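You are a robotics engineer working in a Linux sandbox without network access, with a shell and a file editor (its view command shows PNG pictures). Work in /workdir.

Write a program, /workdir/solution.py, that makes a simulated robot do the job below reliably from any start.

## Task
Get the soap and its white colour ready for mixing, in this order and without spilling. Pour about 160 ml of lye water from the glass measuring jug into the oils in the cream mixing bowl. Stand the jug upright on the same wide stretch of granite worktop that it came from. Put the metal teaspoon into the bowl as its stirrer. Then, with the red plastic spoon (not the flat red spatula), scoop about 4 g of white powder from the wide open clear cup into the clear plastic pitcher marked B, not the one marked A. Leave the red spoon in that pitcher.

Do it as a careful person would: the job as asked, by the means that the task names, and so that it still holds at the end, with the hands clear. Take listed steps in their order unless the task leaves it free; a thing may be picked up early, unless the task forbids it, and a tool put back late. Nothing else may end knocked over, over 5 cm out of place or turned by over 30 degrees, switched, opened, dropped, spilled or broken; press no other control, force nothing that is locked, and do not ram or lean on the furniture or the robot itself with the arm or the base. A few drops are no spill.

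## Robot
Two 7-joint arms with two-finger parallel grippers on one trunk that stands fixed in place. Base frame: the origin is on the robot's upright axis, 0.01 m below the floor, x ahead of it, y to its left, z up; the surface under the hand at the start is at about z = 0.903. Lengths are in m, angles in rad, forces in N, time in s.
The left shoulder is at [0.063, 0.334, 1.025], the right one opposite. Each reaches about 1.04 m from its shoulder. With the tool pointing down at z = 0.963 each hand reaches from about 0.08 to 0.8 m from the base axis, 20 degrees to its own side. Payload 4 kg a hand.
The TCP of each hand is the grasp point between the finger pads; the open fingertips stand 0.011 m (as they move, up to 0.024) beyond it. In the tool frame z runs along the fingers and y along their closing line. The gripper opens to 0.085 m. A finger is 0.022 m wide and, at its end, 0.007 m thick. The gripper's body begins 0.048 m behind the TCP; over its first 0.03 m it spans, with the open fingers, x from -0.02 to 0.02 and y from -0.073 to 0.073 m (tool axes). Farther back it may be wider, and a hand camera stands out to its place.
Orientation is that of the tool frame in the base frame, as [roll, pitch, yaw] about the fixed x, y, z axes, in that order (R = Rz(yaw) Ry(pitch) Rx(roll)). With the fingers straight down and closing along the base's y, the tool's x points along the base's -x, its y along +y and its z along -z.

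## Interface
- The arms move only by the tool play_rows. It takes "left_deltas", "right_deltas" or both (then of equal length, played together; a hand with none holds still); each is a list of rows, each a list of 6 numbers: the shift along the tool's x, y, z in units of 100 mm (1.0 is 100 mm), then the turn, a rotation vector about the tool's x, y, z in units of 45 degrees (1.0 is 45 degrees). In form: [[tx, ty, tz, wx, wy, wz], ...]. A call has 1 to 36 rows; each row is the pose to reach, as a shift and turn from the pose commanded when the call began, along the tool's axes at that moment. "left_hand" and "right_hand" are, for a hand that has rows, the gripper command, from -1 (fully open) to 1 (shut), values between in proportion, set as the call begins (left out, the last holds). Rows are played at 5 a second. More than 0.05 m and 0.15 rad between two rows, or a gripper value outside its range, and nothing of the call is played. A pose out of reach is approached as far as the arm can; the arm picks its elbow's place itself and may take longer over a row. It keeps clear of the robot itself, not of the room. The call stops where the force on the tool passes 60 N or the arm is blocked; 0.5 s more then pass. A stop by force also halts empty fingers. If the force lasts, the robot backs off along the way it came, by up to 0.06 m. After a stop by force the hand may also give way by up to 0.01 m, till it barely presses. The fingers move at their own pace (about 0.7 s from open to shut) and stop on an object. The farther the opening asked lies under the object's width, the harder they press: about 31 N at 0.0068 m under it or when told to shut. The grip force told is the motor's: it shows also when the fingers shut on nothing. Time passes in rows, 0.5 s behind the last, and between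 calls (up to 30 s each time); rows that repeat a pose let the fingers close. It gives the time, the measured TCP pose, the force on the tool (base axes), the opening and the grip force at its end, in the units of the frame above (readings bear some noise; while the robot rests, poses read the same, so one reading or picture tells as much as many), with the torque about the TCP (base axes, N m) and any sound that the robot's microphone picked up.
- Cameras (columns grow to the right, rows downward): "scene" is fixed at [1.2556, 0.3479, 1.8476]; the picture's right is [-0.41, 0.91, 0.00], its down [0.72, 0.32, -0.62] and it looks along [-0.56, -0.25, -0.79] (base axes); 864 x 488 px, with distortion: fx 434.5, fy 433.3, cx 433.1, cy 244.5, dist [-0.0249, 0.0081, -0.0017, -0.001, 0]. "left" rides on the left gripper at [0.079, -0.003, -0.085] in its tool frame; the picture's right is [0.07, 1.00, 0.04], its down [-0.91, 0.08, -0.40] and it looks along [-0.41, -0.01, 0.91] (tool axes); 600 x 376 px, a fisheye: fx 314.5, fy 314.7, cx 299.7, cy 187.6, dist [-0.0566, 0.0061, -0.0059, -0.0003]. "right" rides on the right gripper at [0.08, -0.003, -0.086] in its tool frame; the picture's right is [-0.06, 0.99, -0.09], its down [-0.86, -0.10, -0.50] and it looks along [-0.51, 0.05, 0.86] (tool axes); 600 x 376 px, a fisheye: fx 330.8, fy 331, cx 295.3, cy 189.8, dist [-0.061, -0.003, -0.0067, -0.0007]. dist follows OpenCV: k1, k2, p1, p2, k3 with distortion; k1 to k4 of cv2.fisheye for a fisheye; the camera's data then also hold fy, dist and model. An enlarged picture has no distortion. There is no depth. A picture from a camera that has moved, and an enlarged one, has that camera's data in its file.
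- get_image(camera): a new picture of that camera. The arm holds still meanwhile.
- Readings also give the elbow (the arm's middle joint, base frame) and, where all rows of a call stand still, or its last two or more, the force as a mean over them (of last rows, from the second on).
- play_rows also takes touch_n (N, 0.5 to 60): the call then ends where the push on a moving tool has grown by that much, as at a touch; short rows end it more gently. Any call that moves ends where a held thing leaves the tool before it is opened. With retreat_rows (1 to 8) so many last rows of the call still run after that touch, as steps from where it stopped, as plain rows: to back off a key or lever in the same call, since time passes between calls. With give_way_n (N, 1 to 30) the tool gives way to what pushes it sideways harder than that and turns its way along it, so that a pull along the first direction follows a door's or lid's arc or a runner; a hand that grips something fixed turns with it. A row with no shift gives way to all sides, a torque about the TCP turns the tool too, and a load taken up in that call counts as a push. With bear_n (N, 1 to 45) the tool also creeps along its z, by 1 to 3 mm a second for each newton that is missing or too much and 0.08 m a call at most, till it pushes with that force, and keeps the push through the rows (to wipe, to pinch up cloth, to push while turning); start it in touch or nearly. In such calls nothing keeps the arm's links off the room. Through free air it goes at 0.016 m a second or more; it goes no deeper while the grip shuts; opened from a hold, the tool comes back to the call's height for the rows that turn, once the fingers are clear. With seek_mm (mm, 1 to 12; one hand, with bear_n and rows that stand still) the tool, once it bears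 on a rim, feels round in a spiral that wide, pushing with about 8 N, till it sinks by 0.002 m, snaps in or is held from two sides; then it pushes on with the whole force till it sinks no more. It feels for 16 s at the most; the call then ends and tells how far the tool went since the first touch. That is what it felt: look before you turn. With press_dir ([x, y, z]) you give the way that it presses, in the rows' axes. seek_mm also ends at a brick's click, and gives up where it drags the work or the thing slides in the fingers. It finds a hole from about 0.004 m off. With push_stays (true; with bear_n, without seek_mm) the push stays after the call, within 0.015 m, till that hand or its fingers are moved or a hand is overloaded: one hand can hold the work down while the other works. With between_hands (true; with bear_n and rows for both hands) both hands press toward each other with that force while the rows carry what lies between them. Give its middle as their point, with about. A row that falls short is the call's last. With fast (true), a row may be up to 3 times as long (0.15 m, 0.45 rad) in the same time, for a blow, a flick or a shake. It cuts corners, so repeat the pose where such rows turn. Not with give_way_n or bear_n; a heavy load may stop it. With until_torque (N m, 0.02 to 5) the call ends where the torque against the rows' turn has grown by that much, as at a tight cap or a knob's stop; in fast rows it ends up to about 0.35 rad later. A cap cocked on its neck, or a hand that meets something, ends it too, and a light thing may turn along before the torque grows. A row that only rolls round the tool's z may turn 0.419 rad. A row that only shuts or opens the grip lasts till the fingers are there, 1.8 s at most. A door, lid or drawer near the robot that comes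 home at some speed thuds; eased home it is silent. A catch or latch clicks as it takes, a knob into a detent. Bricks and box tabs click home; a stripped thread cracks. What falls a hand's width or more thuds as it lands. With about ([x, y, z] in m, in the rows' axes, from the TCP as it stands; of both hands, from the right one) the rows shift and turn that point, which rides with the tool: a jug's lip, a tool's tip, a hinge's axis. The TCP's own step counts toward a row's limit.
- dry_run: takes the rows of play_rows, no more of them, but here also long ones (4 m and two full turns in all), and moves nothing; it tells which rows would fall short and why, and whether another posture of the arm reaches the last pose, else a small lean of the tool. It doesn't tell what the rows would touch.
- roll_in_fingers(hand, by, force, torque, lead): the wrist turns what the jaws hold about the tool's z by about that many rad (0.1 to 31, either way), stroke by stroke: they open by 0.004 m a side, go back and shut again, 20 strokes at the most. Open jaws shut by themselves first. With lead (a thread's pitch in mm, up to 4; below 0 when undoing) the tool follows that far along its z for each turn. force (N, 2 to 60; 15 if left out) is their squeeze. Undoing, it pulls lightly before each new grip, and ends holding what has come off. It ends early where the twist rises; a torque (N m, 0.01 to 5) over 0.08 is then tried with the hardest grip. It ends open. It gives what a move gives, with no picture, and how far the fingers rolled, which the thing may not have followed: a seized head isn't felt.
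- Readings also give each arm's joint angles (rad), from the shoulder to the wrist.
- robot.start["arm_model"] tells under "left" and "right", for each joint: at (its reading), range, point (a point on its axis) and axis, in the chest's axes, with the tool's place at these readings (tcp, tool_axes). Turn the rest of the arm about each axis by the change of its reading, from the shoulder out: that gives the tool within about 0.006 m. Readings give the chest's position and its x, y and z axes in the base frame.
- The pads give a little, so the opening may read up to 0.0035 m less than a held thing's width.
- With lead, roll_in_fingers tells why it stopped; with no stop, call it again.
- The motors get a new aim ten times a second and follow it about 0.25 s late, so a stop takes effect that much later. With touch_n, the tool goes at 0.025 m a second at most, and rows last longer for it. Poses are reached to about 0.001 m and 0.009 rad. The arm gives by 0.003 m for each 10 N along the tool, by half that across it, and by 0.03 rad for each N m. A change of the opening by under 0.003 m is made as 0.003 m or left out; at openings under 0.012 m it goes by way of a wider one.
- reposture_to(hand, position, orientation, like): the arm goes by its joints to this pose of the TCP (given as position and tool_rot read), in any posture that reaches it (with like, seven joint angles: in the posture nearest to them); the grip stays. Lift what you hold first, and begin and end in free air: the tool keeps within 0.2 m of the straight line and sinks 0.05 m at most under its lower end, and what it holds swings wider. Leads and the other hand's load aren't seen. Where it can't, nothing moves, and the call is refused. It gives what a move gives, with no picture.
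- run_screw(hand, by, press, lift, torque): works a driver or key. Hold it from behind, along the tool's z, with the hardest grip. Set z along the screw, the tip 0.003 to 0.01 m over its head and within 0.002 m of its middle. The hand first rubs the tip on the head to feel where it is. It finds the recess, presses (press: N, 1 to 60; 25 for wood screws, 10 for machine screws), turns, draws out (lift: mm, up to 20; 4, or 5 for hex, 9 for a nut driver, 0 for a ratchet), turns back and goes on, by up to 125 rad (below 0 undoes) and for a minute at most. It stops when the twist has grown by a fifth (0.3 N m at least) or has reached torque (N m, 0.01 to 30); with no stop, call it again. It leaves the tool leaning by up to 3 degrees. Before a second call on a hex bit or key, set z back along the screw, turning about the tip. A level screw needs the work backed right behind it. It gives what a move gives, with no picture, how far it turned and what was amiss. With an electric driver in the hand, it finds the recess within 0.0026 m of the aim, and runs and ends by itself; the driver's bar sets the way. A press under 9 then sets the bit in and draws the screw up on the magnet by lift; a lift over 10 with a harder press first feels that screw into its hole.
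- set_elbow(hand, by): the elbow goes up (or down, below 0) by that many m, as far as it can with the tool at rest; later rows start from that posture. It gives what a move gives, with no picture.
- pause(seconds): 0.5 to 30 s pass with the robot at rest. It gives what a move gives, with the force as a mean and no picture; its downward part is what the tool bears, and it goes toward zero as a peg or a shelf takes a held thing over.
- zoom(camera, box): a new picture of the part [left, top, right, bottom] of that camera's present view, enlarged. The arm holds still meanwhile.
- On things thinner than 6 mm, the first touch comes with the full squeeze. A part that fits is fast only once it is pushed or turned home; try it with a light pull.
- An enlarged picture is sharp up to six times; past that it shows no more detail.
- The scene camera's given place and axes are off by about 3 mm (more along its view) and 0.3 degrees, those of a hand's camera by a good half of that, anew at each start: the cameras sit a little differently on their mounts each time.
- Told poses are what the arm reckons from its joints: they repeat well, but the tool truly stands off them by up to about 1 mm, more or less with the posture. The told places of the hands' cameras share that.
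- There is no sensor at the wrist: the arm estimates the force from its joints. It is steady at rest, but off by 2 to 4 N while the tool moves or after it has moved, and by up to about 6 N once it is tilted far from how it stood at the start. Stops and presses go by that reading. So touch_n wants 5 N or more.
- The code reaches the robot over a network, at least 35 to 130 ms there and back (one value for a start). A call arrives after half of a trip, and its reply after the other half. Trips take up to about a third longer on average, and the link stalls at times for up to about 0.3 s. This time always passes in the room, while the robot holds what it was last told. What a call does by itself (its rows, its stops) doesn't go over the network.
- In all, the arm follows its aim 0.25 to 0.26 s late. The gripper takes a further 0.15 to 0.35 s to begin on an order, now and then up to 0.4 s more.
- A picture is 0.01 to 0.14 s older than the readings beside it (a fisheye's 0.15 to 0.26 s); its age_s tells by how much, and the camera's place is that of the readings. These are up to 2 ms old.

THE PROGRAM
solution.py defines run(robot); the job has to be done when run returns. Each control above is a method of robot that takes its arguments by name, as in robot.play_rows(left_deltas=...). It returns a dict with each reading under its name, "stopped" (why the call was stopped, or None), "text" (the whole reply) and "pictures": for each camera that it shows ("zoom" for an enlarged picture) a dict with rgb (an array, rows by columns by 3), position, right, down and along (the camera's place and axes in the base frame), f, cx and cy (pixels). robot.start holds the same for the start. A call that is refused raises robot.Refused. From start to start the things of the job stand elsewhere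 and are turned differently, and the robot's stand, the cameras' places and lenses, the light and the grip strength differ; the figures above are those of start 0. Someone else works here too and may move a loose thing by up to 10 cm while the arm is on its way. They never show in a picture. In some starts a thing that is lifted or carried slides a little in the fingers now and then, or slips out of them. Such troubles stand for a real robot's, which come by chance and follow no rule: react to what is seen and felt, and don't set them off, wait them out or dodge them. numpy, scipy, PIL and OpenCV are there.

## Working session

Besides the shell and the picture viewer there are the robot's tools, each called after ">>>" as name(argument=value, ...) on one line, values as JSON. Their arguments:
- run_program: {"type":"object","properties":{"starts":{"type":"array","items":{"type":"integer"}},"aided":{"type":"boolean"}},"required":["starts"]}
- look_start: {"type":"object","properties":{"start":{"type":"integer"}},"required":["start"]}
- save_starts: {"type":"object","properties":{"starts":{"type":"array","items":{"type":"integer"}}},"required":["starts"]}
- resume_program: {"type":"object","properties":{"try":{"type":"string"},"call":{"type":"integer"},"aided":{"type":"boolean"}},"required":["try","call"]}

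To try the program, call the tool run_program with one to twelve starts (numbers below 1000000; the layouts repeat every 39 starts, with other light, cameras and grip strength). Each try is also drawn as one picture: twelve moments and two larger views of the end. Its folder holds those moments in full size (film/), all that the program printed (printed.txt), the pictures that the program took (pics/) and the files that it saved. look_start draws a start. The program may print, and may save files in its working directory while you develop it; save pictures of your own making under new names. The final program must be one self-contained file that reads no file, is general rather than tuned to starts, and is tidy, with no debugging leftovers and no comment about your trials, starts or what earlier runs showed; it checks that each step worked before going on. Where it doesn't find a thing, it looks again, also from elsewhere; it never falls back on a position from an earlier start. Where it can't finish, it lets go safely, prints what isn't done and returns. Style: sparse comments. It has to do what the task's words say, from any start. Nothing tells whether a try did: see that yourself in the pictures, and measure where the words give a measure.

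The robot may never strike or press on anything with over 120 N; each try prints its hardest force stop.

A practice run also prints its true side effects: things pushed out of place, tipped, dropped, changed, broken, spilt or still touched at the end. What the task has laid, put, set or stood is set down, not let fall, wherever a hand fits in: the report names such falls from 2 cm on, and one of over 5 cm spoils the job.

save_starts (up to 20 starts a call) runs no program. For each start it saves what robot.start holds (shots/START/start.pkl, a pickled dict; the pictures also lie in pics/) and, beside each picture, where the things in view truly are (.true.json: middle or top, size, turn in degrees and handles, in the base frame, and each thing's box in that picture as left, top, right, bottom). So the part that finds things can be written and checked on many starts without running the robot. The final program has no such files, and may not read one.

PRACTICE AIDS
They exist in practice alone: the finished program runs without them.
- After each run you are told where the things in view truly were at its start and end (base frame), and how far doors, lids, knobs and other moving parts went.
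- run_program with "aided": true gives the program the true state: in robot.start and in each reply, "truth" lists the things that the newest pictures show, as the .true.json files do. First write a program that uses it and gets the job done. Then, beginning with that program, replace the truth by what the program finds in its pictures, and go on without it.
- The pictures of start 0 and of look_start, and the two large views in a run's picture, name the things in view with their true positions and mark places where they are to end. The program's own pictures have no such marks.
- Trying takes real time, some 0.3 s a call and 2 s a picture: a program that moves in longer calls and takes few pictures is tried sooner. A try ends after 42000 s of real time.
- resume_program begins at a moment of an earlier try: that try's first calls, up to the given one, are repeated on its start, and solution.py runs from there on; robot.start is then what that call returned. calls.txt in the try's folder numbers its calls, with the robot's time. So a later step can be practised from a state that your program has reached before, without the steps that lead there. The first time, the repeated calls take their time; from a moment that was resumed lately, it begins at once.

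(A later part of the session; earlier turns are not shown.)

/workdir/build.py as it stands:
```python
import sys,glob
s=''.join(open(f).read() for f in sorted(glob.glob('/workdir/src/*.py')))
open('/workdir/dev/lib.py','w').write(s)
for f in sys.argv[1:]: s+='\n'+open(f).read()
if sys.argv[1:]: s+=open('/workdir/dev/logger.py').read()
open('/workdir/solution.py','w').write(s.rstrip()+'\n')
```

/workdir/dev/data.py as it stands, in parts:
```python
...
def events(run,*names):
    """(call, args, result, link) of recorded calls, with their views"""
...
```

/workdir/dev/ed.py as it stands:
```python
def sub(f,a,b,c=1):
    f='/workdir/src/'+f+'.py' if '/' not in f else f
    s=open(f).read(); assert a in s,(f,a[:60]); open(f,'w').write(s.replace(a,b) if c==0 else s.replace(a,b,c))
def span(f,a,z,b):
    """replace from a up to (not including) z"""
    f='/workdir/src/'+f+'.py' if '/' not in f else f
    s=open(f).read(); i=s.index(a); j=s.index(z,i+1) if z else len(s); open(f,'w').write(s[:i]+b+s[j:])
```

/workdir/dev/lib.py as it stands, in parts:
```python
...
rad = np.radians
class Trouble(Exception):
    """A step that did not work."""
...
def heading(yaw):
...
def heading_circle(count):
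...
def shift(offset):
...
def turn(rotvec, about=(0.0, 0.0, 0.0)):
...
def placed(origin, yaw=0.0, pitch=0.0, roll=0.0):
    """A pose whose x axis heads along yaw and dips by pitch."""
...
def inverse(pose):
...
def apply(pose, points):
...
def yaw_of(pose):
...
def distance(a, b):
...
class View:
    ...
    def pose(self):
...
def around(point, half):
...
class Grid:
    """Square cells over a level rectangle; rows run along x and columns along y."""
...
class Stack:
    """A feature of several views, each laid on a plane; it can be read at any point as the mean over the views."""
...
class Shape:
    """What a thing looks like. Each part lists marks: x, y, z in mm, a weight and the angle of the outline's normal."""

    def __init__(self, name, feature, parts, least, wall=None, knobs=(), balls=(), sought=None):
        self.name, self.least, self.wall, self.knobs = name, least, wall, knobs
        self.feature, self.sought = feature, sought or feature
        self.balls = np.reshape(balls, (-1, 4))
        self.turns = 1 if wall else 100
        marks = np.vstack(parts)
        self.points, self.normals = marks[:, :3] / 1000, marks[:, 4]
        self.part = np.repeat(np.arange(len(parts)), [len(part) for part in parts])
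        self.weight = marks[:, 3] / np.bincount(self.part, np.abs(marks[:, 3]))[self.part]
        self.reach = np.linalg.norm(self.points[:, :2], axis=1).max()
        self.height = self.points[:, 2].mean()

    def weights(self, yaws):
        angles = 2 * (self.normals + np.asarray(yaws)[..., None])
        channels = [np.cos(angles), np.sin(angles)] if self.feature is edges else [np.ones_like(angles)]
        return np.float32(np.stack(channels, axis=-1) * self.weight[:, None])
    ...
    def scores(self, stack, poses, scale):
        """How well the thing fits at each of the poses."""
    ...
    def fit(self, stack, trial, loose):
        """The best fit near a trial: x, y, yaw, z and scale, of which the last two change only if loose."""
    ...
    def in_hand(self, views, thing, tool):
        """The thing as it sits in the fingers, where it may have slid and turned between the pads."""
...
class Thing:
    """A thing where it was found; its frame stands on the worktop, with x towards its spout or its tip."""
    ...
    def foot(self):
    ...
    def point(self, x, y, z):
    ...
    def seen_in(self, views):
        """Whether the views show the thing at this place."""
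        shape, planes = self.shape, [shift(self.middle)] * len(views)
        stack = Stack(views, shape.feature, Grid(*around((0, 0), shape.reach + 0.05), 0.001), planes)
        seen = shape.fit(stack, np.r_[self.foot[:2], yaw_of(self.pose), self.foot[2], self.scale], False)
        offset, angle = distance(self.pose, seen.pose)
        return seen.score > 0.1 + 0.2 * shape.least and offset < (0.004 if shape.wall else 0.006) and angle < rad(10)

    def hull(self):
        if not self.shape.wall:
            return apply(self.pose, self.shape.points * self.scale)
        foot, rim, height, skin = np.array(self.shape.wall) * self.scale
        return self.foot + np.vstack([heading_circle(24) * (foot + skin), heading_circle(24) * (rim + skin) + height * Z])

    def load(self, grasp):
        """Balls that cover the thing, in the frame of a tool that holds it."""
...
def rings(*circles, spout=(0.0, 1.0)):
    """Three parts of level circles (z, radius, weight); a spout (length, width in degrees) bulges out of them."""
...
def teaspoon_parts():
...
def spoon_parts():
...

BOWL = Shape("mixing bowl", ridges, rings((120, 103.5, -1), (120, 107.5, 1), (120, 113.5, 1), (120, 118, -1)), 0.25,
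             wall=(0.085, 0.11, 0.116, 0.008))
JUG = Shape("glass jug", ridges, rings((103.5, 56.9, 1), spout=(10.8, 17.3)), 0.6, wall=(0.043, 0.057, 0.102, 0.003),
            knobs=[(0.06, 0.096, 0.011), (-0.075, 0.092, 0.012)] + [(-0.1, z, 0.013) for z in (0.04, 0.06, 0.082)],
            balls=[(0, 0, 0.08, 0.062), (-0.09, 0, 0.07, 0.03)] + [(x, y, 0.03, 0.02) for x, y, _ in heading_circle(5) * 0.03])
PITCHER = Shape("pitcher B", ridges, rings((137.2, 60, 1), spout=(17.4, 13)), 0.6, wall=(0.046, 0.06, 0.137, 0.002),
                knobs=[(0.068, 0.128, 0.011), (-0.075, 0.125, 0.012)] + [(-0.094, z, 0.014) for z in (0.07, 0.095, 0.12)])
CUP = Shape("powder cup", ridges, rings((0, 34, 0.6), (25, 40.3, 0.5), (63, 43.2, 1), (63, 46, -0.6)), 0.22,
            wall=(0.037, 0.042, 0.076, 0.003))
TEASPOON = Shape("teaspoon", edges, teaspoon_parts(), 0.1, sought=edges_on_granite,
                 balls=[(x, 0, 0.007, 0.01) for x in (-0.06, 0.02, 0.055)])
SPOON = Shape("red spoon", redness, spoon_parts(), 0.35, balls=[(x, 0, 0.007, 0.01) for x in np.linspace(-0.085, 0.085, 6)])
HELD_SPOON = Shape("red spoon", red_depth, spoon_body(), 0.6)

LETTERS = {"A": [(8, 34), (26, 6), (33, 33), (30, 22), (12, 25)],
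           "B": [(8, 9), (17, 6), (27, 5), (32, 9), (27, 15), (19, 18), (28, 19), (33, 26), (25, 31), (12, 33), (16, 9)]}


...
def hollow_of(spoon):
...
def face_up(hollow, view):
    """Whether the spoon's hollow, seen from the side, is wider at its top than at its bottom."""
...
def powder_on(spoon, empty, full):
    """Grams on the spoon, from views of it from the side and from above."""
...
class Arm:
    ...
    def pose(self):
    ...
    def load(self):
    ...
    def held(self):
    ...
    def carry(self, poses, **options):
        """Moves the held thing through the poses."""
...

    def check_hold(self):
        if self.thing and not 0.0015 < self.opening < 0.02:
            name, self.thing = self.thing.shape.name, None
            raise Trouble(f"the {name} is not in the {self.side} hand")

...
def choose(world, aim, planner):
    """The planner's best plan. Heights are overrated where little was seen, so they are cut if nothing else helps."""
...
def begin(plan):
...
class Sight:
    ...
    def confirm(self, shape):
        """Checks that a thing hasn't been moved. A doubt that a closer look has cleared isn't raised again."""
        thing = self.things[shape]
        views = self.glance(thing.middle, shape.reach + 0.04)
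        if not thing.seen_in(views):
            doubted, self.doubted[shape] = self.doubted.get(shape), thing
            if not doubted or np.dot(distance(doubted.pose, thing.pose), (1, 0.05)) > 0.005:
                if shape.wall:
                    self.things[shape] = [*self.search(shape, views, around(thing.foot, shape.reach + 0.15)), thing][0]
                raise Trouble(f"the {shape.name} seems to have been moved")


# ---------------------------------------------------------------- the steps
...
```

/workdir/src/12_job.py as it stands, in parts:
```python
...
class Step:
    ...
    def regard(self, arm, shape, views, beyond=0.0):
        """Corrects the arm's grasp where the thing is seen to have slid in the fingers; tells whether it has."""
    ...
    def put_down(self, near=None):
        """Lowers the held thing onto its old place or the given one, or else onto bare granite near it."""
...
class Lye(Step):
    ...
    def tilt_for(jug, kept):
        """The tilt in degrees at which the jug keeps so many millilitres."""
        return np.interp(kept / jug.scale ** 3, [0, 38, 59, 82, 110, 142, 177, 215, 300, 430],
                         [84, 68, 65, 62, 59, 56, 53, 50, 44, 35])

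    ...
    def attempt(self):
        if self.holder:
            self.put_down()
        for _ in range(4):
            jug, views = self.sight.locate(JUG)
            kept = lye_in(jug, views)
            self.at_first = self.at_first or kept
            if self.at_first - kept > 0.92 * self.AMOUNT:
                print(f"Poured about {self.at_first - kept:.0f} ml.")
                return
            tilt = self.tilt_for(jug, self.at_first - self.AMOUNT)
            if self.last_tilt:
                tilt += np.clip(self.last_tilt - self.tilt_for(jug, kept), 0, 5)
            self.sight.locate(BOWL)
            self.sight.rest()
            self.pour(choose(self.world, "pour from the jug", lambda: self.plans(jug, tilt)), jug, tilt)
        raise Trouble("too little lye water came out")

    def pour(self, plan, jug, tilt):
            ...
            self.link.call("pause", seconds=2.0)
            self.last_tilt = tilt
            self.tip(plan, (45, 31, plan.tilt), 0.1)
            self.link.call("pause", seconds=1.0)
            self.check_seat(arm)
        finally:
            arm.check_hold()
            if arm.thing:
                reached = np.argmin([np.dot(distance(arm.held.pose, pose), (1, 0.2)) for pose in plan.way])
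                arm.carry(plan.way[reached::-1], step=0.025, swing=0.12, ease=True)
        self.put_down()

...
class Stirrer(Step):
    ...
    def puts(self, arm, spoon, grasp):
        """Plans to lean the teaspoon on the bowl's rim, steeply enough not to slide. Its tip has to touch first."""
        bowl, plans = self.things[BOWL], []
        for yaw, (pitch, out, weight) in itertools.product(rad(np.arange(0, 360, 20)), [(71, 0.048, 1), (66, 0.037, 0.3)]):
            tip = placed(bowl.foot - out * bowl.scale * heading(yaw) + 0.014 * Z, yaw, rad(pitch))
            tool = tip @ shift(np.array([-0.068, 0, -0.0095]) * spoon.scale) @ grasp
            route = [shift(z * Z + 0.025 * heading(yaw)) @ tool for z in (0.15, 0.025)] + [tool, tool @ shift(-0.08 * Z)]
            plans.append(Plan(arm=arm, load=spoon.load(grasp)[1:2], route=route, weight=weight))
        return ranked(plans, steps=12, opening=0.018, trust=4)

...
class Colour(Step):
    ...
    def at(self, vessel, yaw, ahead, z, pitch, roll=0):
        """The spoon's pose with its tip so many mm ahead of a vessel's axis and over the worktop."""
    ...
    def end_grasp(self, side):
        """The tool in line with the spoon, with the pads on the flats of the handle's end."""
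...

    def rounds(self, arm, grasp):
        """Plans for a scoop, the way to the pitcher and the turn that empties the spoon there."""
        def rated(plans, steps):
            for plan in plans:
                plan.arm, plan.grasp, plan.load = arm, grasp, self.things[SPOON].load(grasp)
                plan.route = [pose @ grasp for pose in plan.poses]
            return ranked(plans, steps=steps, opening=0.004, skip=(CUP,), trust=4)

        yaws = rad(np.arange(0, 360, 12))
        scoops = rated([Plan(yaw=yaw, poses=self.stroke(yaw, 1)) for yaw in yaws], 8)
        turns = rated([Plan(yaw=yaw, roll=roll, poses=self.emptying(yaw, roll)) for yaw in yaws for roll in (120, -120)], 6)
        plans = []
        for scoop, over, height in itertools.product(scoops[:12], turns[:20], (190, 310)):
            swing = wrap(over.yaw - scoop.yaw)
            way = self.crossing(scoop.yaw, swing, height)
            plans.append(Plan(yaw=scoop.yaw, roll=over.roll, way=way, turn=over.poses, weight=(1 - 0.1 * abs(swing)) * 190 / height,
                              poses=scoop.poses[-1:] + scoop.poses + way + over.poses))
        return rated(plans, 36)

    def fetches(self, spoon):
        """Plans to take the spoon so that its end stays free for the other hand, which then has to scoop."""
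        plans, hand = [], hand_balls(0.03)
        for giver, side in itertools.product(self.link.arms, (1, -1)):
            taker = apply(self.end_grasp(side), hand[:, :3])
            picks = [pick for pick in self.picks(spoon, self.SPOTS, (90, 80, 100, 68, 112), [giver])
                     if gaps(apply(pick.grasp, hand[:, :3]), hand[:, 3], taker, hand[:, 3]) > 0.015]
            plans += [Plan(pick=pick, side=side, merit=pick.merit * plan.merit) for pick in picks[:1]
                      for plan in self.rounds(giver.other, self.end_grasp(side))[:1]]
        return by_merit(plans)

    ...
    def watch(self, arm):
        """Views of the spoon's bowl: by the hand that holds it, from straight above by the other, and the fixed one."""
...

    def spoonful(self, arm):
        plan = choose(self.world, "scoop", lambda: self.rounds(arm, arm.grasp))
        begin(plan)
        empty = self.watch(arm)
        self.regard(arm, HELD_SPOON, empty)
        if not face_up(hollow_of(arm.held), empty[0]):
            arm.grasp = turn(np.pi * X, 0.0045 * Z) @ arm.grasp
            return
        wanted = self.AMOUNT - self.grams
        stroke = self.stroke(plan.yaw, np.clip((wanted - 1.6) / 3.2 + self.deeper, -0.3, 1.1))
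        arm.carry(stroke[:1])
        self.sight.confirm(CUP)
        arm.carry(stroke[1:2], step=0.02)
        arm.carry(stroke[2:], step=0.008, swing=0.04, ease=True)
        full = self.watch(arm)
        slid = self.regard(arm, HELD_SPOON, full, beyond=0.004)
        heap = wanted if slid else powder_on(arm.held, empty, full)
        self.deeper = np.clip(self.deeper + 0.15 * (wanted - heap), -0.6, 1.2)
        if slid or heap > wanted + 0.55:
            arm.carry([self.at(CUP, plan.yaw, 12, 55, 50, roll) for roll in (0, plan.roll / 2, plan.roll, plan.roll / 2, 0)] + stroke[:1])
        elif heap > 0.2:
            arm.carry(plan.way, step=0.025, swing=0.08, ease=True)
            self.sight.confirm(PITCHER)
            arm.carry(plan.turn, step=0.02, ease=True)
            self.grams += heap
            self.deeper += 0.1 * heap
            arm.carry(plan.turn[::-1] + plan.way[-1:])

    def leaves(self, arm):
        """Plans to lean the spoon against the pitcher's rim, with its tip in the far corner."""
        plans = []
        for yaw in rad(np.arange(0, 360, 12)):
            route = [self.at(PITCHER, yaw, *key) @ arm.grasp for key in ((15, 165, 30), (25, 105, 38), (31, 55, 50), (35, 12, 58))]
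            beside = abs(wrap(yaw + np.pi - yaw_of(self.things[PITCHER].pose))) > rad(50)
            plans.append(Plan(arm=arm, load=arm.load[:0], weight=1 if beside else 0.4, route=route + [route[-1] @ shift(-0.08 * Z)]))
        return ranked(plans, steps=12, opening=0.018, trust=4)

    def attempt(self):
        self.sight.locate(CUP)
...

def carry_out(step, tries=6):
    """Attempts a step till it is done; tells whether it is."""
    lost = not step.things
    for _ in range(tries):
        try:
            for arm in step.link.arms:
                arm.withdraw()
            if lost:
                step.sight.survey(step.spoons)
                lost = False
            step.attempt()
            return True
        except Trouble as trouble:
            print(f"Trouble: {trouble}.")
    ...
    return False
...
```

View /workdir/v/a.png

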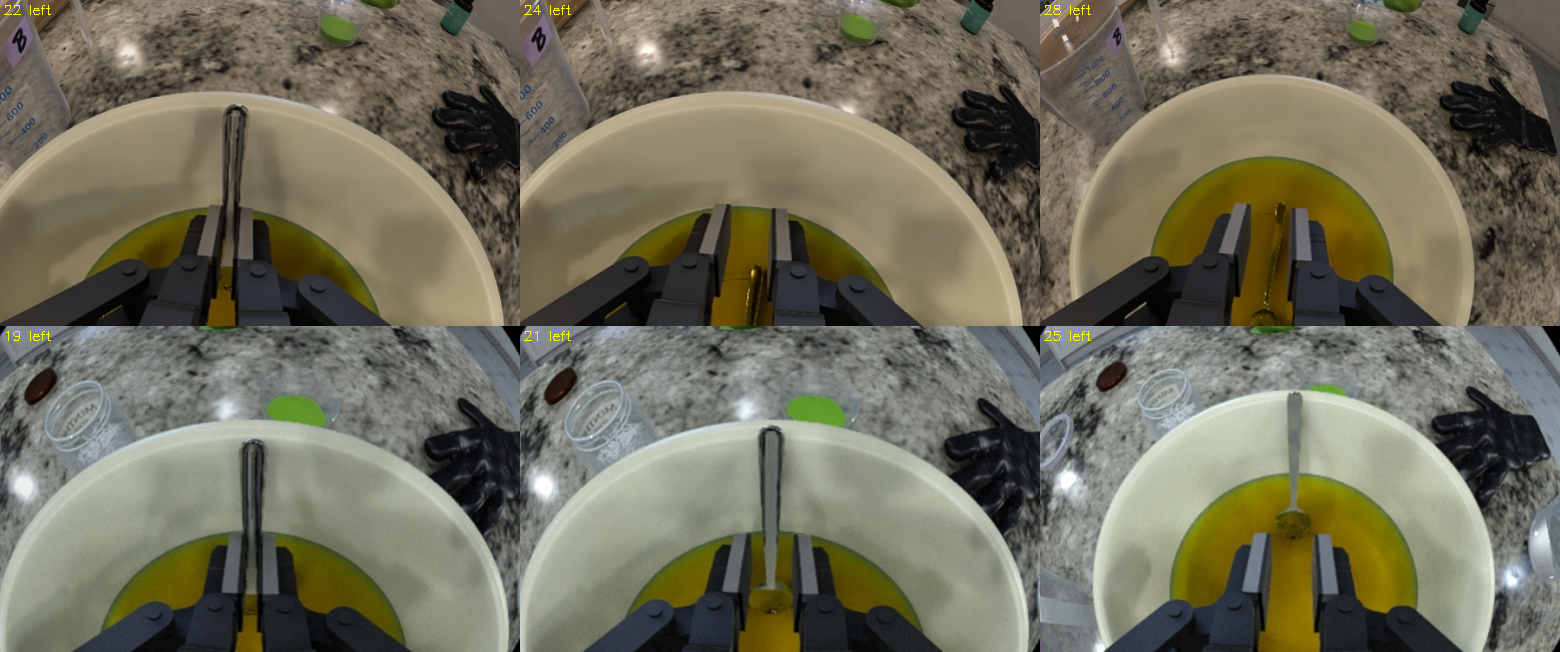

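```bash
cd /workdir && export OPENBLAS_NUM_THREADS=1 && PYTHONPATH=dev:$PYTHONPATH python3 - <<'EOF'
from ed import *
span('12_job','''        """Plans to lean the teaspoon on the bowl's rim''','''            tool = tip @ shift(np.array([-0.068''','''        """Plans to stand the teaspoon on the flat of the bottom with its handle just at the rim, too steep to slide."""
        bowl, plans = self.things[BOWL], []
        for yaw, (pitch, weight) in itertools.product(rad(np.arange(0, 360, 15)), [(rad(69), 1), (rad(66), 0.3)]):
            out = 0.1017 - 0.112 / np.tan(pitch) - 0.0095 / np.sin(pitch)
            tip = placed(bowl.foot - out * bowl.scale * heading(yaw) + 0.014 * Z, yaw, pitch)
''')
EOF
python3 build.py && time timeout 560 python3 dev/plantest.py b 2>&1 | cut -c1-150 | tail -42; sed -n 1,40p dev/plantest.py
```

```text
 0* | r 0.05 w1.00 put 0.06 2s
 1* | l 0.02 w1.00 put 0.06 0s
 2* | l 0.24 w0.72 put 0.95 2s
 3  | l 0.66 w0.72 put 0.95 1s
 4  | l 0.66 w0.72 put 0.95 2s
 5* | l 0.04 w0.29 put 0.93 1s
 6  | r 0.65 w0.72 put 0.95 2s
 7* | l 0.50 w0.72 put 0.94 1s
 8  | l 0.66 w0.72 put 0.94 1s
 9* | l 0.02 w1.00 put 0.06 SHARE0.6 2s
10  | l 0.64 w0.72 put 0.94 1s
11* | l 0.64 w0.72 put 0.94 2s
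12  | XXXX there is no way to tea SHARE0.6 3s
13* | l 0.64 w0.72 put 0.95 2s
14* | XXXX there is no way to tea SHARE0.6 5s
15  | l 0.65 w0.72 put 0.94 2s
16* | l 0.45 w0.72 put 0.95 2s
17* | l 0.26 w0.66 put 0.93 1s
18  | l 0.48 w0.72 put 0.95 1s
19* | l 0.10 w0.29 put 0.95 1s
20* | l 0.57 w0.72 put 0.94 1s
21  | r 0.34 w0.48 put 0.95 2s
22  | l 0.42 w0.72 put 0.94 1s
23  | r 0.23 w0.48 put 0.95 1s
24* | l 0.02 w0.29 put 0.92 1s
25  | l 0.52 w0.72 put 0.94 2s
26  | r 0.16 w0.29 put 0.92 1s
27  | l 0.59 w0.66 put 0.94 2s
28  | l 0.36 w0.72 put 0.94 2s
29  | l 0.60 w0.72 put 0.95 1s
30  | r 0.64 w0.72 put 0.95 2s
31  | r 0.64 w0.72 put 0.94 2s
32  | l 0.25 w0.66 put 0.94 2s
33  | l 0.66 w0.72 put 0.95 2s
34  | l 0.66 w0.72 put 0.95 2s
35  | r 0.64 w0.72 put 0.95 2s
36  | l 0.50 w0.66 put 0.92 2s
37  | l 0.63 w0.72 put 0.94 2s
38  | l 0.63 w0.72 put 0.94 2s
# offline planning on true layouts
import sys;sys.path.insert(0,'/workdir/dev')
from data import *
from fake import Fake
from multiprocessing import Pool
cv2.setNumThreads(1)
def setup(n):
    f=Fake(n);link=Link(f);W=link.world;T={}
    for c in ['scene','left','right']:
        for t in json.load(open(f'/workdir/shots/{n}/pics/000_{c}.true.json'))['things']:
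            if not (t['name']=='plastic pitcher' and t['centre'][1]>0.42): T.setdefault(t['name'],t)
    top=W.top=T['mixing bowl']['foot_top_z'][0];s=T['mixing bowl']['size'][0]/0.235
    W.things.update({sh:Thing(sh,tpose(T,nm,top,dx*s),s,1) for sh,nm,dx in NAMES if nm in T})
    if os.path.exists(f'/workdir/cache/h{n}.npy'): H=np.load(f'/workdir/cache/h{n}.npy');tag='*'
    else:
        H=np.zeros(ROOM.shape,np.float32);tag=' '
        if 'wooden soap mould' in T:
            p=apply(inverse(tpose(T,'wooden soap mould',top)),ROOM.at(top));H[(abs(p[...,0])<0.145)&(abs(p[...,1])<0.06)]=0.13
    W.furnish(H);S=Sight(link);S.rest();return S,tag
def one(n):
    S,tag=setup(n);W=S.world;out='%2d%s'%(n,tag);D=np.degrees
    def tr(f):
        t=time.time()
        try: r=f()
        except (Trouble,KeyError) as e: r='XXXX '+(str(e)[:40] if isinstance(e,Trouble) else 'unseen')
        return ' | %s%s %.0fs'%(r,'' if W.share==1 else ' SHARE%.1f'%W.share,time.time()-t)
    def a():
        p=choose(W,'pour',lambda:Lye(S).plans(W.things[JUG],59));g=inverse(W.things[JUG].pose)@p.route[1]
        return '%s %.2f yaw%4.0f lean%3.0f cam%2.0f'%(p.arm.side[0],p.merit,D(wrap(p.yaw)),D(np.arcsin(g[0,2])),g[0,0])
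    def b():
        st=Stirrer(S);p=choose(W,'tea',lambda:st.fetches(W.things[TEASPOON]));q=st.puts(p.arm,W.things[TEASPOON],p.grasp)[0]
        return '%s %.2f w%.2f put %.2f'%(p.arm.side[0],p.merit,p.weight,q.merit)
    def c():
        st=Colour(S);p=choose(W,'red',lambda:st.fetches(W.things[SPOON]));t=p.pick.arm.other;t.thing=W.things[SPOON];t.grasp=st.end_grasp(p.side);l=st.leaves(t)
        return '%s %.2f w%.2f round %.2f leave %.2f'%(p.pick.arm.side[0],p.pick.merit,p.pick.weight,p.merit/p.pick.merit,l[0].merit if l else -1)
    for k in sys.argv[1]: out+=tr({'a':a,'b':b,'c':c}[k])
    return out
if __name__=='__main__':
    with Pool(2) as p:
        for o in p.imap(one,[int(x) for x in sys.argv[2:]] or range(39)): print(o,flush=True)
real	0m37.433s
user	1m11.673s
sys	0m1.015s
```

```bash
cd /workdir && export OPENBLAS_NUM_THREADS=1 && cp -r src /tmp/src_ctx6 && cat dev/ed.py && sed -n '/^def events/,$p' dev/data.py && cat > dev/doubts.py <<'EOF'
# scores of seen_in in traced runs: doubts.py RUNS
import sys;sys.path.insert(0,'/workdir/dev')
from data import *
for run in sys.argv[1:]:
    run=run.split('/')[-1];o=[]
    for n,(t,views),r,link in (e[:4] for e in events(run,'seen_in')):
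        sh=t.shape;st=Stack(views,sh.feature,Grid(*around((0,0),sh.reach+0.05),0.001),[shift(t.middle)]*len(views))
        s=sh.fit(st,np.r_[t.foot[:2],yaw_of(t.pose),t.foot[2],t.scale],False);d,a=distance(t.pose,s.pose)
        o.append('%s%s#%d %.2f %.1f %.0f'%('' if r else '!!',sh.name.split()[-1][:4],n,s.score,d*1000,np.degrees(a)))
    print(run,' | '.join(o))
EOF
python3 dev/doubts.py runs/029* runs/030*
```

```text
def sub(f,a,b,c=1):
    f='/workdir/src/'+f+'.py' if '/' not in f else f
    s=open(f).read(); assert a in s,(f,a[:60]); open(f,'w').write(s.replace(a,b) if c==0 else s.replace(a,b,c))
def span(f,a,z,b):
    """replace from a up to (not including) z"""
    f='/workdir/src/'+f+'.py' if '/' not in f else f
    s=open(f).read(); i=s.index(a); j=s.index(z,i+1) if z else len(s); open(f,'w').write(s[:i]+b+s[j:])
def events(run,*names):
    """(call, args, result, link) of recorded calls, with their views"""
    import lib
    d,L=load_log(run)
    fs=[f for f in sorted(glob.glob(d+'/pics/*.png'),key=lambda f:int(os.path.basename(f).split('_')[0])) if '/000_' not in f]
    file={n:fs.pop(0) for n,name,kw,r in L if name in('get_image','zoom') and fs}
    st=L[0][3];st['pictures']={c:load_pic(f'{d}/pics/000_{c}.png') for c in ('scene','left','right')};link=Link(Replay(st))
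    def view(n):
        link.state.update({k:v for l in L[:n+1] for k,v in l[3].items() if k!='pictures'});v=link.view(L[n][2]['camera'],load_pic(file[n]));v.n=n
        while n+1<len(L) and L[n+1][1]=='zoom': n+=1;v.add(Picture(load_pic(file[n])))
        return v
    def heavy(x):
        if isinstance(x,tuple): return view(x[1]) if x[0]=='view' else getattr(lib,x[1]) if x[0]=='shape' else Thing(heavy(x[1]),*x[2:])
        return [heavy(y) for y in x] if isinstance(x,list) else x
    link.at=view
    if not names: yield link;return
    with open(d+'/events.pkl','rb') as f:
        while f.peek(1):
            name,n,a,r,m,top,things=pickle.load(f)
            if name in names:
                link.mounts.update(m);link.world.top=top;link.world.things={t.shape:t for t in heavy(things)};yield n,heavy(a),heavy(r),link
029_start10007 jug#121 1.26 0.1 1 | bowl#132 0.27 2.0 0 | teas#200 0.42 1.7 1 | bowl#213 0.35 2.7 0 | spoo#286 0.74 0.9 0 | cup#325 0.46 0.3 0 | B#342 1.22 0.5 1 | cup#361 0.51 0.3 0 | cup#391 0.46 0.6 0 | B#408 1.28 0.4 1 | B#417 1.26 0.5 1
029_start20011 jug#110 0.99 1.6 0 | bowl#121 0.43 0.5 0 | teas#189 0.39 2.3 1 | spoo#265 0.57 0.8 0
030_start11718 jug#113 0.92 1.1 3 | bowl#124 0.33 1.4 0 | teas#193 0.31 4.8 2 | bowl#207 0.59 0.9 0 | spoo#283 0.76 0.2 0 | cup#324 0.29 0.8 0 | B#343 1.00 0.6 0 | cup#367 0.32 0.7 0 | cup#399 0.29 0.9 0 | B#416 1.25 0.4 0 | B#428 1.07 0.8 0
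030_start15600 jug#120 1.09 0.8 1 | bowl#130 0.31 0.9 0 | teas#204 0.35 1.0 0 | bowl#216 0.43 1.3 0 | spoo#291 0.75 1.4 0 | cup#335 0.36 0.3 0 | B#354 1.10 0.8 0 | cup#377 0.47 0.4 0 | cup#407 0.39 0.4 0 | B#426 1.04 0.8 0 | B#437 0.81 0.7 1
030_start19538 jug#123 1.04 1.5 1 | bowl#133 0.44 0.4 0 | teas#203 0.34 2.3 0 | teas#241 0.15 2.0 1 | bowl#255 0.50 0.3 0 | spoo#326 0.49 1.1 0 | cup#367 0.39 0.8 0 | B#386 1.33 0.4 0 | B#395 1.28 0.4 0
030_start23409 jug#116 0.87 1.0 1 | bowl#126 0.33 0.5 0 | teas#199 0.35 1.4 1 | teas#240 0.33 2.1 2 | bowl#252 0.47 0.6 0 | spoo#330 0.77 0.4 0 | cup#367 0.31 0.3 0 | cup#396 0.38 1.0 0 | B#413 1.45 0.4 0 | cup#433 0.28 3.1 0 | B#450 1.41 0.3 0 | B#459 1.29 0.5 0
030_start3905 jug#109 0.84 2.7 1 | bowl#119 0.40 1.4 0 | teas#187 0.42 2.2 0 | teas#225 0.42 1.5 1 | bowl#238 0.39 0.6 0 | spoo#313 0.79 1.0 0 | cup#354 0.19 2.7 0 | !!cup#386 0.13 1.3 0 | cup#429 0.25 0.9 0 | B#448 0.87 0.6 1 | cup#470 0.46 0.9 0 | cup#527 0.34 0.9 0 | cup#584 0.32 0.5 0 | cup#644 0.32 0.5 0 | cup#702 0.31 0.5 0
030_start7816 !!jug#122 0.76 0.7 24 | !!jug#168 0.80 1.6 161 | bowl#179 0.30 0.3 0 | !!jug#234 0.81 1.2 170 | bowl#244 0.29 1.0 0 | !!teas#316 0.03 2.0 1 | teas#370 0.39 1.2 2 | bowl#383 0.45 0.6 0 | spoo#458 0.64 0.2 0 | cup#498 0.45 0.9 0 | B#517 1.06 0.5 0 | cup#540 0.43 0.7 0 | B#559 1.15 0.5 1 | B#571 0.87 0.9 1
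```

```bash
cd /workdir && for r in runs/029* runs/030*; do echo "== $r"; grep "search" $r/out.txt | awk '{k=$6; if ($6=="no") {print; next}; for(i=6;i<=NF;i++) if($i=="yaw"){x=$(i-3);y=$(i-2);w=$(i+1)}; if ((k in X) && ((x-X[k])^2+(y-Y[k])^2>0.006^2)) print $1,$2,k,X[k],Y[k],W[k],"->",x,y,w; X[k]=x;Y[k]=y;W[k]=w}'; done; grep -n "teaspoon" runs/030_start7816/out.txt | cut -c1-170
```

```text
== runs/029_start10007
== runs/029_start20011
== runs/030_start11718
#75 t92 teaspoon 0.7164 0.4210 98.4 -> 0.1952 0.3791 -108.5
== runs/030_start15600
== runs/030_start19538
#229 t334 teaspoon 0.2331 -0.0160 70.9 -> 0.3587 0.1537 -47.1
== runs/030_start23409
#230 t342 teaspoon 0.3496 0.3502 -163.8 -> 0.4104 -0.0609 0.2
== runs/030_start3905
#215 t285 teaspoon 0.4297 0.2937 -121.2 -> 0.4052 -0.0131 0.1
  #386 t525 search 3 views: no powder cup (0.1s)
== runs/030_start7816
#345 t550 teaspoon 0.2792 0.3467 -69.7 -> 0.2605 0.2819 -71.4
5:  #66 t65 search 13 views: teaspoon 0.2777 0.3487 0.9050 yaw -70.3 s 1.003 score 0.24 next ['0.17', '0.16'] (4.1s)
6:  #79 t109 search 4 views: teaspoon 0.2794 0.3469 0.9050 yaw -69.5 s 1.003 score 0.33 next ['0.14', '0.14'] (0.3s)
45:  #306 t488 search 4 views: teaspoon 0.2792 0.3467 0.9050 yaw -69.7 s 1.003 score 0.31 next ['0.15', '0.14'] (0.4s)
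46:  #308 t493 choose take the teaspoon: merit 0.63 share 1.0 left (1.2s)
47:  #316 t504 seen_in NOT teaspoon (0.0s)
48:Trouble: the teaspoon seems to have been moved.
50:  #345 t550 search 4 views: teaspoon 0.2605 0.2819 0.9050 yaw -71.4 s 1.003 score 0.34 next ['0.14', '0.14'] (0.4s)
51:  #360 t577 search 4 views: teaspoon 0.2605 0.2815 0.9050 yaw -71.7 s 1.003 score 0.35 next ['0.14', '0.13'] (0.4s)
52:  #362 t582 choose take the teaspoon: merit 0.48 share 1.0 left (1.0s)
55:  #375 t606 choose put the teaspoon into the bowl: merit 0.94 share 1.0 left (0.1s)
```

```bash
cd /workdir && export OPENBLAS_NUM_THREADS=1 && cat > /tmp/fa.py <<'EOF'
import sys;sys.path.insert(0,'/workdir/dev')
from data import *
from multiprocessing import Pool
cv2.setNumThreads(1)
def one(run):
    rng=np.random.default_rng(0);o=[]
    for n,(t,views),r,link in (e[:4] for e in events(run.split('/')[-1],'seen_in')):
        sh=t.shape
        if sh is TEASPOON and not r: continue
        st=Stack(views,sh.feature,Grid(*around((0,0),sh.reach+0.16),0.001),[shift(t.middle)]*len(views))
        for k in range(14):
            d=rng.uniform(0.015,0.1)*heading(rng.uniform(0,7))*(k>0);w=rng.normal(0,0.1)*(k>0)
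            if k in(1,2) : d=(-1)**k*0.03*heading(yaw_of(t.pose));w=0
            if k==3: d=d*0;w=0.35
            s=sh.fit(st,np.r_[(t.foot+d)[:2],yaw_of(t.pose)+w,t.foot[2],t.scale],False)
            same=sh.scores(st,placed(s.foot,yaw_of(t.pose)+w)[None],t.scale)[0]
            o.append((sh.name,k,s.score,np.linalg.norm(s.foot-t.foot-d),same/s.score))
    return o
R=sum(Pool(2).map(one,sys.argv[1:]),[])
for nm in sorted({r[0] for r in R}):
    A=np.array([r[1:] for r in R if r[0]==nm]);g=A[A[:,0]==0];b=A[A[:,0]>3];l=A[(A[:,0]==1)|(A[:,0]==2)]
    print(nm,'good min',np.sort(g[:,1])[:3].round(2),'bad',np.percentile(b[:,1],[50,90,97,100]).round(2),'lengthwise',np.percentile(l[:,1],[50,100]).round(2),'same-yaw ratio good',np.sort(g[:,3])[:4].round(2),'turned20',np.sort(A[A[:,0]==3][:,3])[-4:].round(2))
EOF
python3 /tmp/fa.py runs/029* runs/030*
```

```text
glass jug good min [0.76 0.8  0.81] bad [0.08 0.12 0.14 0.17] lengthwise [0.09 0.14] same-yaw ratio good [0.87 0.87 0.88 0.93] turned20 [0.73 0.73 0.78 0.85]
mixing bowl good min [0.27 0.29 0.3 ] bad [0.02 0.04 0.04 0.06] lengthwise [0.02 0.04] same-yaw ratio good [1. 1. 1. 1.] turned20 [1. 1. 1. 1.]
pitcher B good min [0.81 0.87 0.87] bad [0.08 0.14 0.16 0.19] lengthwise [0.09 0.18] same-yaw ratio good [0.99 0.99 0.99 0.99] turned20 [0.74 0.74 0.75 0.75]
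powder cup good min [0.13 0.19 0.25] bad [0.04 0.08 0.09 0.11] lengthwise [0.04 0.07] same-yaw ratio good [1. 1. 1. 1.] turned20 [1. 1. 1. 1.]
red spoon good min [0.49 0.57 0.64] bad [0.   0.08 0.15 0.22] lengthwise [0.18 0.23] same-yaw ratio good [0.99 0.99 0.99 1.  ] turned20 [-0.65  1.27  2.22  8.88]
teaspoon good min [0.15 0.31 0.33] bad [0.03 0.08 0.13 0.17] lengthwise [0.06 0.15] same-yaw ratio good [0.86 0.91 0.93 0.95] turned20 [0.74 0.78 0.94 1.7 ]
```

```bash
cd /workdir && PYTHONPATH=dev:$PYTHONPATH python3 - <<'EOF'
from ed import *
# doubts
sub('07_things','''    """What a thing looks like. Each part lists marks: x, y, z in mm, a weight and the angle of the outline's normal."""

    def __init__(self, name, feature, parts, least, wall=None, knobs=(), balls=(), sought=None):
        self.name, self.least, self.wall, self.knobs = name, least, wall, knobs
''','''    """What a thing looks like.

    Each part lists marks: x, y, z in mm, a weight and the angle of the outline's normal. It takes a score of least
    to find the thing, and of faint to see that it is still there. A vessel has a wall (lower radius, upper radius,
    height, half thickness) and knobs (x, z, radius); what is carried has balls that cover it.
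    """

    def __init__(self, name, feature, parts, least, faint=0.0, wall=None, knobs=(), balls=(), sought=None):
        self.name, self.least, self.faint, self.wall, self.knobs = name, least, faint, wall, knobs
''')
span('07_things','''        offset, angle = distance(self.pose, seen.pose)
''','''
    def hull''','''        unturned = shape.scores(stack, placed(seen.foot, yaw_of(self.pose))[None], self.scale)[0]
        near = np.linalg.norm(seen.foot - self.foot) < (0.004 if shape.wall else 0.006)
        return near and unturned > max(shape.faint, 0.8 * seen.score)
''')
span('07_things','BOWL = Shape(','HELD_SPOON =','''BOWL = Shape("mixing bowl", ridges, rings((120, 103.5, -1), (120, 107.5, 1), (120, 113.5, 1), (120, 118, -1)),
             0.25, 0.13, wall=(0.085, 0.11, 0.116, 0.008))
JUG = Shape("glass jug", ridges, rings((103.5, 56.9, 1), spout=(10.8, 17.3)), 0.6, 0.35,
            wall=(0.043, 0.057, 0.102, 0.003),
            knobs=[(0.06, 0.096, 0.011), (-0.075, 0.092, 0.012)] + [(-0.1, z, 0.013) for z in (0.04, 0.06, 0.082)],
            balls=[(0, 0, 0.08, 0.062), (-0.09, 0, 0.07, 0.03)]
            + [(x, y, 0.03, 0.02) for x, y, _ in heading_circle(5) * 0.03])
PITCHER = Shape("pitcher B", ridges, rings((137.2, 60, 1), spout=(17.4, 13)), 0.6, 0.35,
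                wall=(0.046, 0.06, 0.137, 0.002),
                knobs=[(0.068, 0.128, 0.011), (-0.075, 0.125, 0.012)] + [(-0.094, z, 0.014) for z in (0.07, 0.095, 0.12)])
CUP = Shape("powder cup", ridges, rings((0, 34, 0.6), (25, 40.3, 0.5), (63, 43.2, 1), (63, 46, -0.6)), 0.22, 0.125,
            wall=(0.037, 0.042, 0.076, 0.003))
TEASPOON = Shape("teaspoon", edges, teaspoon_parts(), 0.1, 0.17, sought=edges_on_granite,
                 balls=[(x, 0, 0.007, 0.01) for x in (-0.06, 0.02, 0.055)])
SPOON = Shape("red spoon", redness, spoon_parts(), 0.35, 0.3,
              balls=[(x, 0, 0.007, 0.01) for x in np.linspace(-0.085, 0.085, 6)])
''')
# retrace
sub('10_arm','''    def check_hold(self):
''','''    def retrace(self, way):
        """Carries the held thing back to the beginning of a way, from wherever it is on it."""
        reached = np.argmin([np.dot(distance(self.held.pose, pose), (1, 0.2)) for pose in way])
        self.carry(way[reached::-1], step=0.025, swing=0.1, ease=True)

    def check_hold(self):
''')
span('12_job','''                reached = np.argmin([np.dot(distance(arm.held.pose''','''        self.put_down()

    def tip''','''                arm.retrace(plan.way)
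''')
sub('12_job','[84, 68, 65, 62, 59, 56, 53, 50, 44, 35])','[84, 68.5, 65.5, 62.5, 59.5, 56.5, 53.5, 50.5, 44.5, 35])')
# colour
sub('12_job','def rounds(self, arm, grasp):','def rounds(self, arm, spoon, grasp):')
sub('12_job','self.things[SPOON].load(grasp)','spoon.load(grasp)')
sub('12_job','self.rounds(giver.other, self.end_grasp(side))','self.rounds(giver.other, spoon, self.end_grasp(side))')
span('12_job','    def spoonful(self, arm):','    def leaves(self, arm):','''    def spoonful(self, arm):
        """Scoops once. A heap that isn't too much goes to the pitcher; any other goes back into the cup."""
        plan = choose(self.world, "scoop", lambda: self.rounds(arm, arm.thing, arm.grasp))
        begin(plan)
        empty = self.watch(arm)
        self.regard(arm, HELD_SPOON, empty)
        if not face_up(hollow_of(arm.held), empty[0]):
            arm.grasp = turn(np.pi * X, 0.0045 * Z) @ arm.grasp
            return
        wanted, shown = self.AMOUNT - self.grams, arm.held.pose
        stroke = self.stroke(plan.yaw, np.clip((wanted - 1.6) / 3.2 + self.deeper, -0.4, 1.1))[:-1]
        arm.carry(stroke[:1])
        self.sight.confirm(CUP)
        arm.carry(stroke[1:2], step=0.02)
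        back = stroke[-1:]
        try:
            arm.carry(stroke[2:] + [shown], step=0.008, swing=0.04, ease=True)
            full = self.watch(arm)
            if self.regard(arm, HELD_SPOON, full, beyond=0.004):
                return
            heap = powder_on(arm.held, empty, full)
            self.deeper = np.clip(self.deeper + 0.15 * (wanted - heap), -0.6, 1.2)
            if 0.2 < heap < wanted + 0.6:
                back += [shown, *plan.way]
                arm.carry(plan.way, step=0.025, swing=0.08, ease=True)
                self.regard(arm, HELD_SPOON, self.sight.confirm(PITCHER), beyond=0.006)
                back += plan.turn
                arm.carry(plan.turn, step=0.02, ease=True)
                back, self.grams, self.deeper = None, self.grams + heap, self.deeper + 0.07 * heap
                arm.carry(plan.turn[::-1] + plan.way[-1:])
        finally:
            arm.check_hold()
            if back and arm.thing:
                arm.retrace(back)
                arm.carry([self.at(CUP, plan.yaw, 12, 55, 50, share * plan.roll) for share in (0, 0.5, 1, 0.5, 0)])
                arm.carry(stroke[:1])

''')
sub('11_sight','''                raise Trouble(f"the {shape.name} seems to have been moved")
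''','''                raise Trouble(f"the {shape.name} seems to have been moved")
        return views
''')
sub('12_job','def carry_out(step, tries=6):','def carry_out(step, tries=8):')
EOF
python3 build.py && cat > /tmp/ih.py <<'EOF'
import sys;sys.path.insert(0,'/workdir/dev')
from data import *
# in_hand of the red spoon from the views of confirm(PITCHER)
for run in sys.argv[1:]:
    run=run.split('/')[-1];g=None;o=[]
    for n,a,r,link in events(run,'seen_in','in_hand'):
        if isinstance(a[0],Shape):
            if a[0] is HELD_SPOON: g=(inverse(r.pose)@a[3],r.scale)
        elif a[0].shape is PITCHER:
            arm=min(link.arms,key=lambda a:a.opening);t=Thing(SPOON,arm.pose@inverse(g[0]),g[1],1);s=HELD_SPOON.in_hand(a[1],t,arm.pose)
            o.append('#%d %.2f tip %s'%(n,s.score,(apply(inverse(t.pose),s.point(.096,0,.012))*1000-np.array([96,0,12])*t.scale).round(1)))
    print(run,*o)
EOF
OPENBLAS_NUM_THREADS=1 python3 /tmp/ih.py runs/030* runs/029_start10007
```

```text
030_start11718 #343 0.75 tip [-0.3 -0.3  0.4] #416 0.86 tip [-0.  -0.4 -0.3] #428 0.93 tip [ 0.5 -0.6  0.7]
030_start15600 #354 0.75 tip [-0.  0.  0.] #426 0.80 tip [ 0.5 -1.2  0.2] #437 0.92 tip [ 0.2 -0.3  0.3]
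030_start19538 #386 0.72 tip [ 0.  -0.3 -0. ] #395 0.95 tip [ 0.7 -0.2  0.7]
030_start23409 #413 0.77 tip [-0.1 -0.1  0.8] #450 0.82 tip [-0.3 -0.4  0.3] #459 0.95 tip [ 0.2 -0.  -0.1]
030_start3905 #448 0.82 tip [-0.1  0.3  0.6]
030_start7816 #517 0.75 tip [-0.1  0.7  1.1] #559 0.83 tip [ 0.   0.1 -0.1] #571 0.90 tip [-1.  12.5 -0.5]
029_start10007 #342 0.83 tip [-0.3 -1.3  0.6] #408 0.87 tip [ 0.3 -0.3 -0.1] #417 0.87 tip [ 4.5 -7.8 -1.4]
```

```bash
cd /workdir && python3 dev/calls.py 030_start7816 374:388 | cut -c1-125; python3 dev/cpics.py 030_start7816 378:384 3 520
```

```text
374 play_ l 6 [0.2565 0.2951 0.9319] [-179.8   14.2  108.5] F [-1.6 -0.8  0.1] op 0.0072 g 61  
375 play_ l 10 [0.2556 0.2944 1.0121] [-179.9   14.1  108.1] F [-1.2 -0.1 -2.2] op 0.0072 g 62  
376 repos l 0 [0.3812 0.3114 1.0491] [-172.   -16.5   47.9] F [-1.6  0.1  0.5] op 0.0072 g 60  
377 repos l 0 [0.5253 0.1123 1.1417] [-138.9  -35.6  -19.5] F [ 0.1 -0.5  1. ] op 0.0072 g 61  
378 repos l 0 [0.4854 0.0156 1.1485] [179.7 -46.2  -0.1] F [-0.5  0.2  0.3] op 0.0072 g 61  
384 play_ l 17 [0.5105 0.017  0.9986] [-179.7  -45.8    0. ] F [-2.9 -0.4  1.9] op 0.0032 g 58  
385 play_ l 14 [0.511  0.0164 0.9904] [-179.8  -45.8    0.1] F [-1.5 -0.2  3.2] op 0.0032 g 57 stopped in row 12  
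386 play_ l 6 [0.511  0.0164 0.9904] [-179.8  -45.8    0.1] F [-1.7  0.   2.6] op 0.0180 g 0  
387 play_ l 7 [0.4526 0.0159 1.0464] [-180.   -45.9    0.1] F [-0.2  0.3 -1.1] op 0.0180 g 0  
388 repos l 0 [0.4151 0.1743 1.1343] [158.1 -21.3  44.7] F [-0.6  0.4 -0.3] op 0.0180 g 0  
5
```

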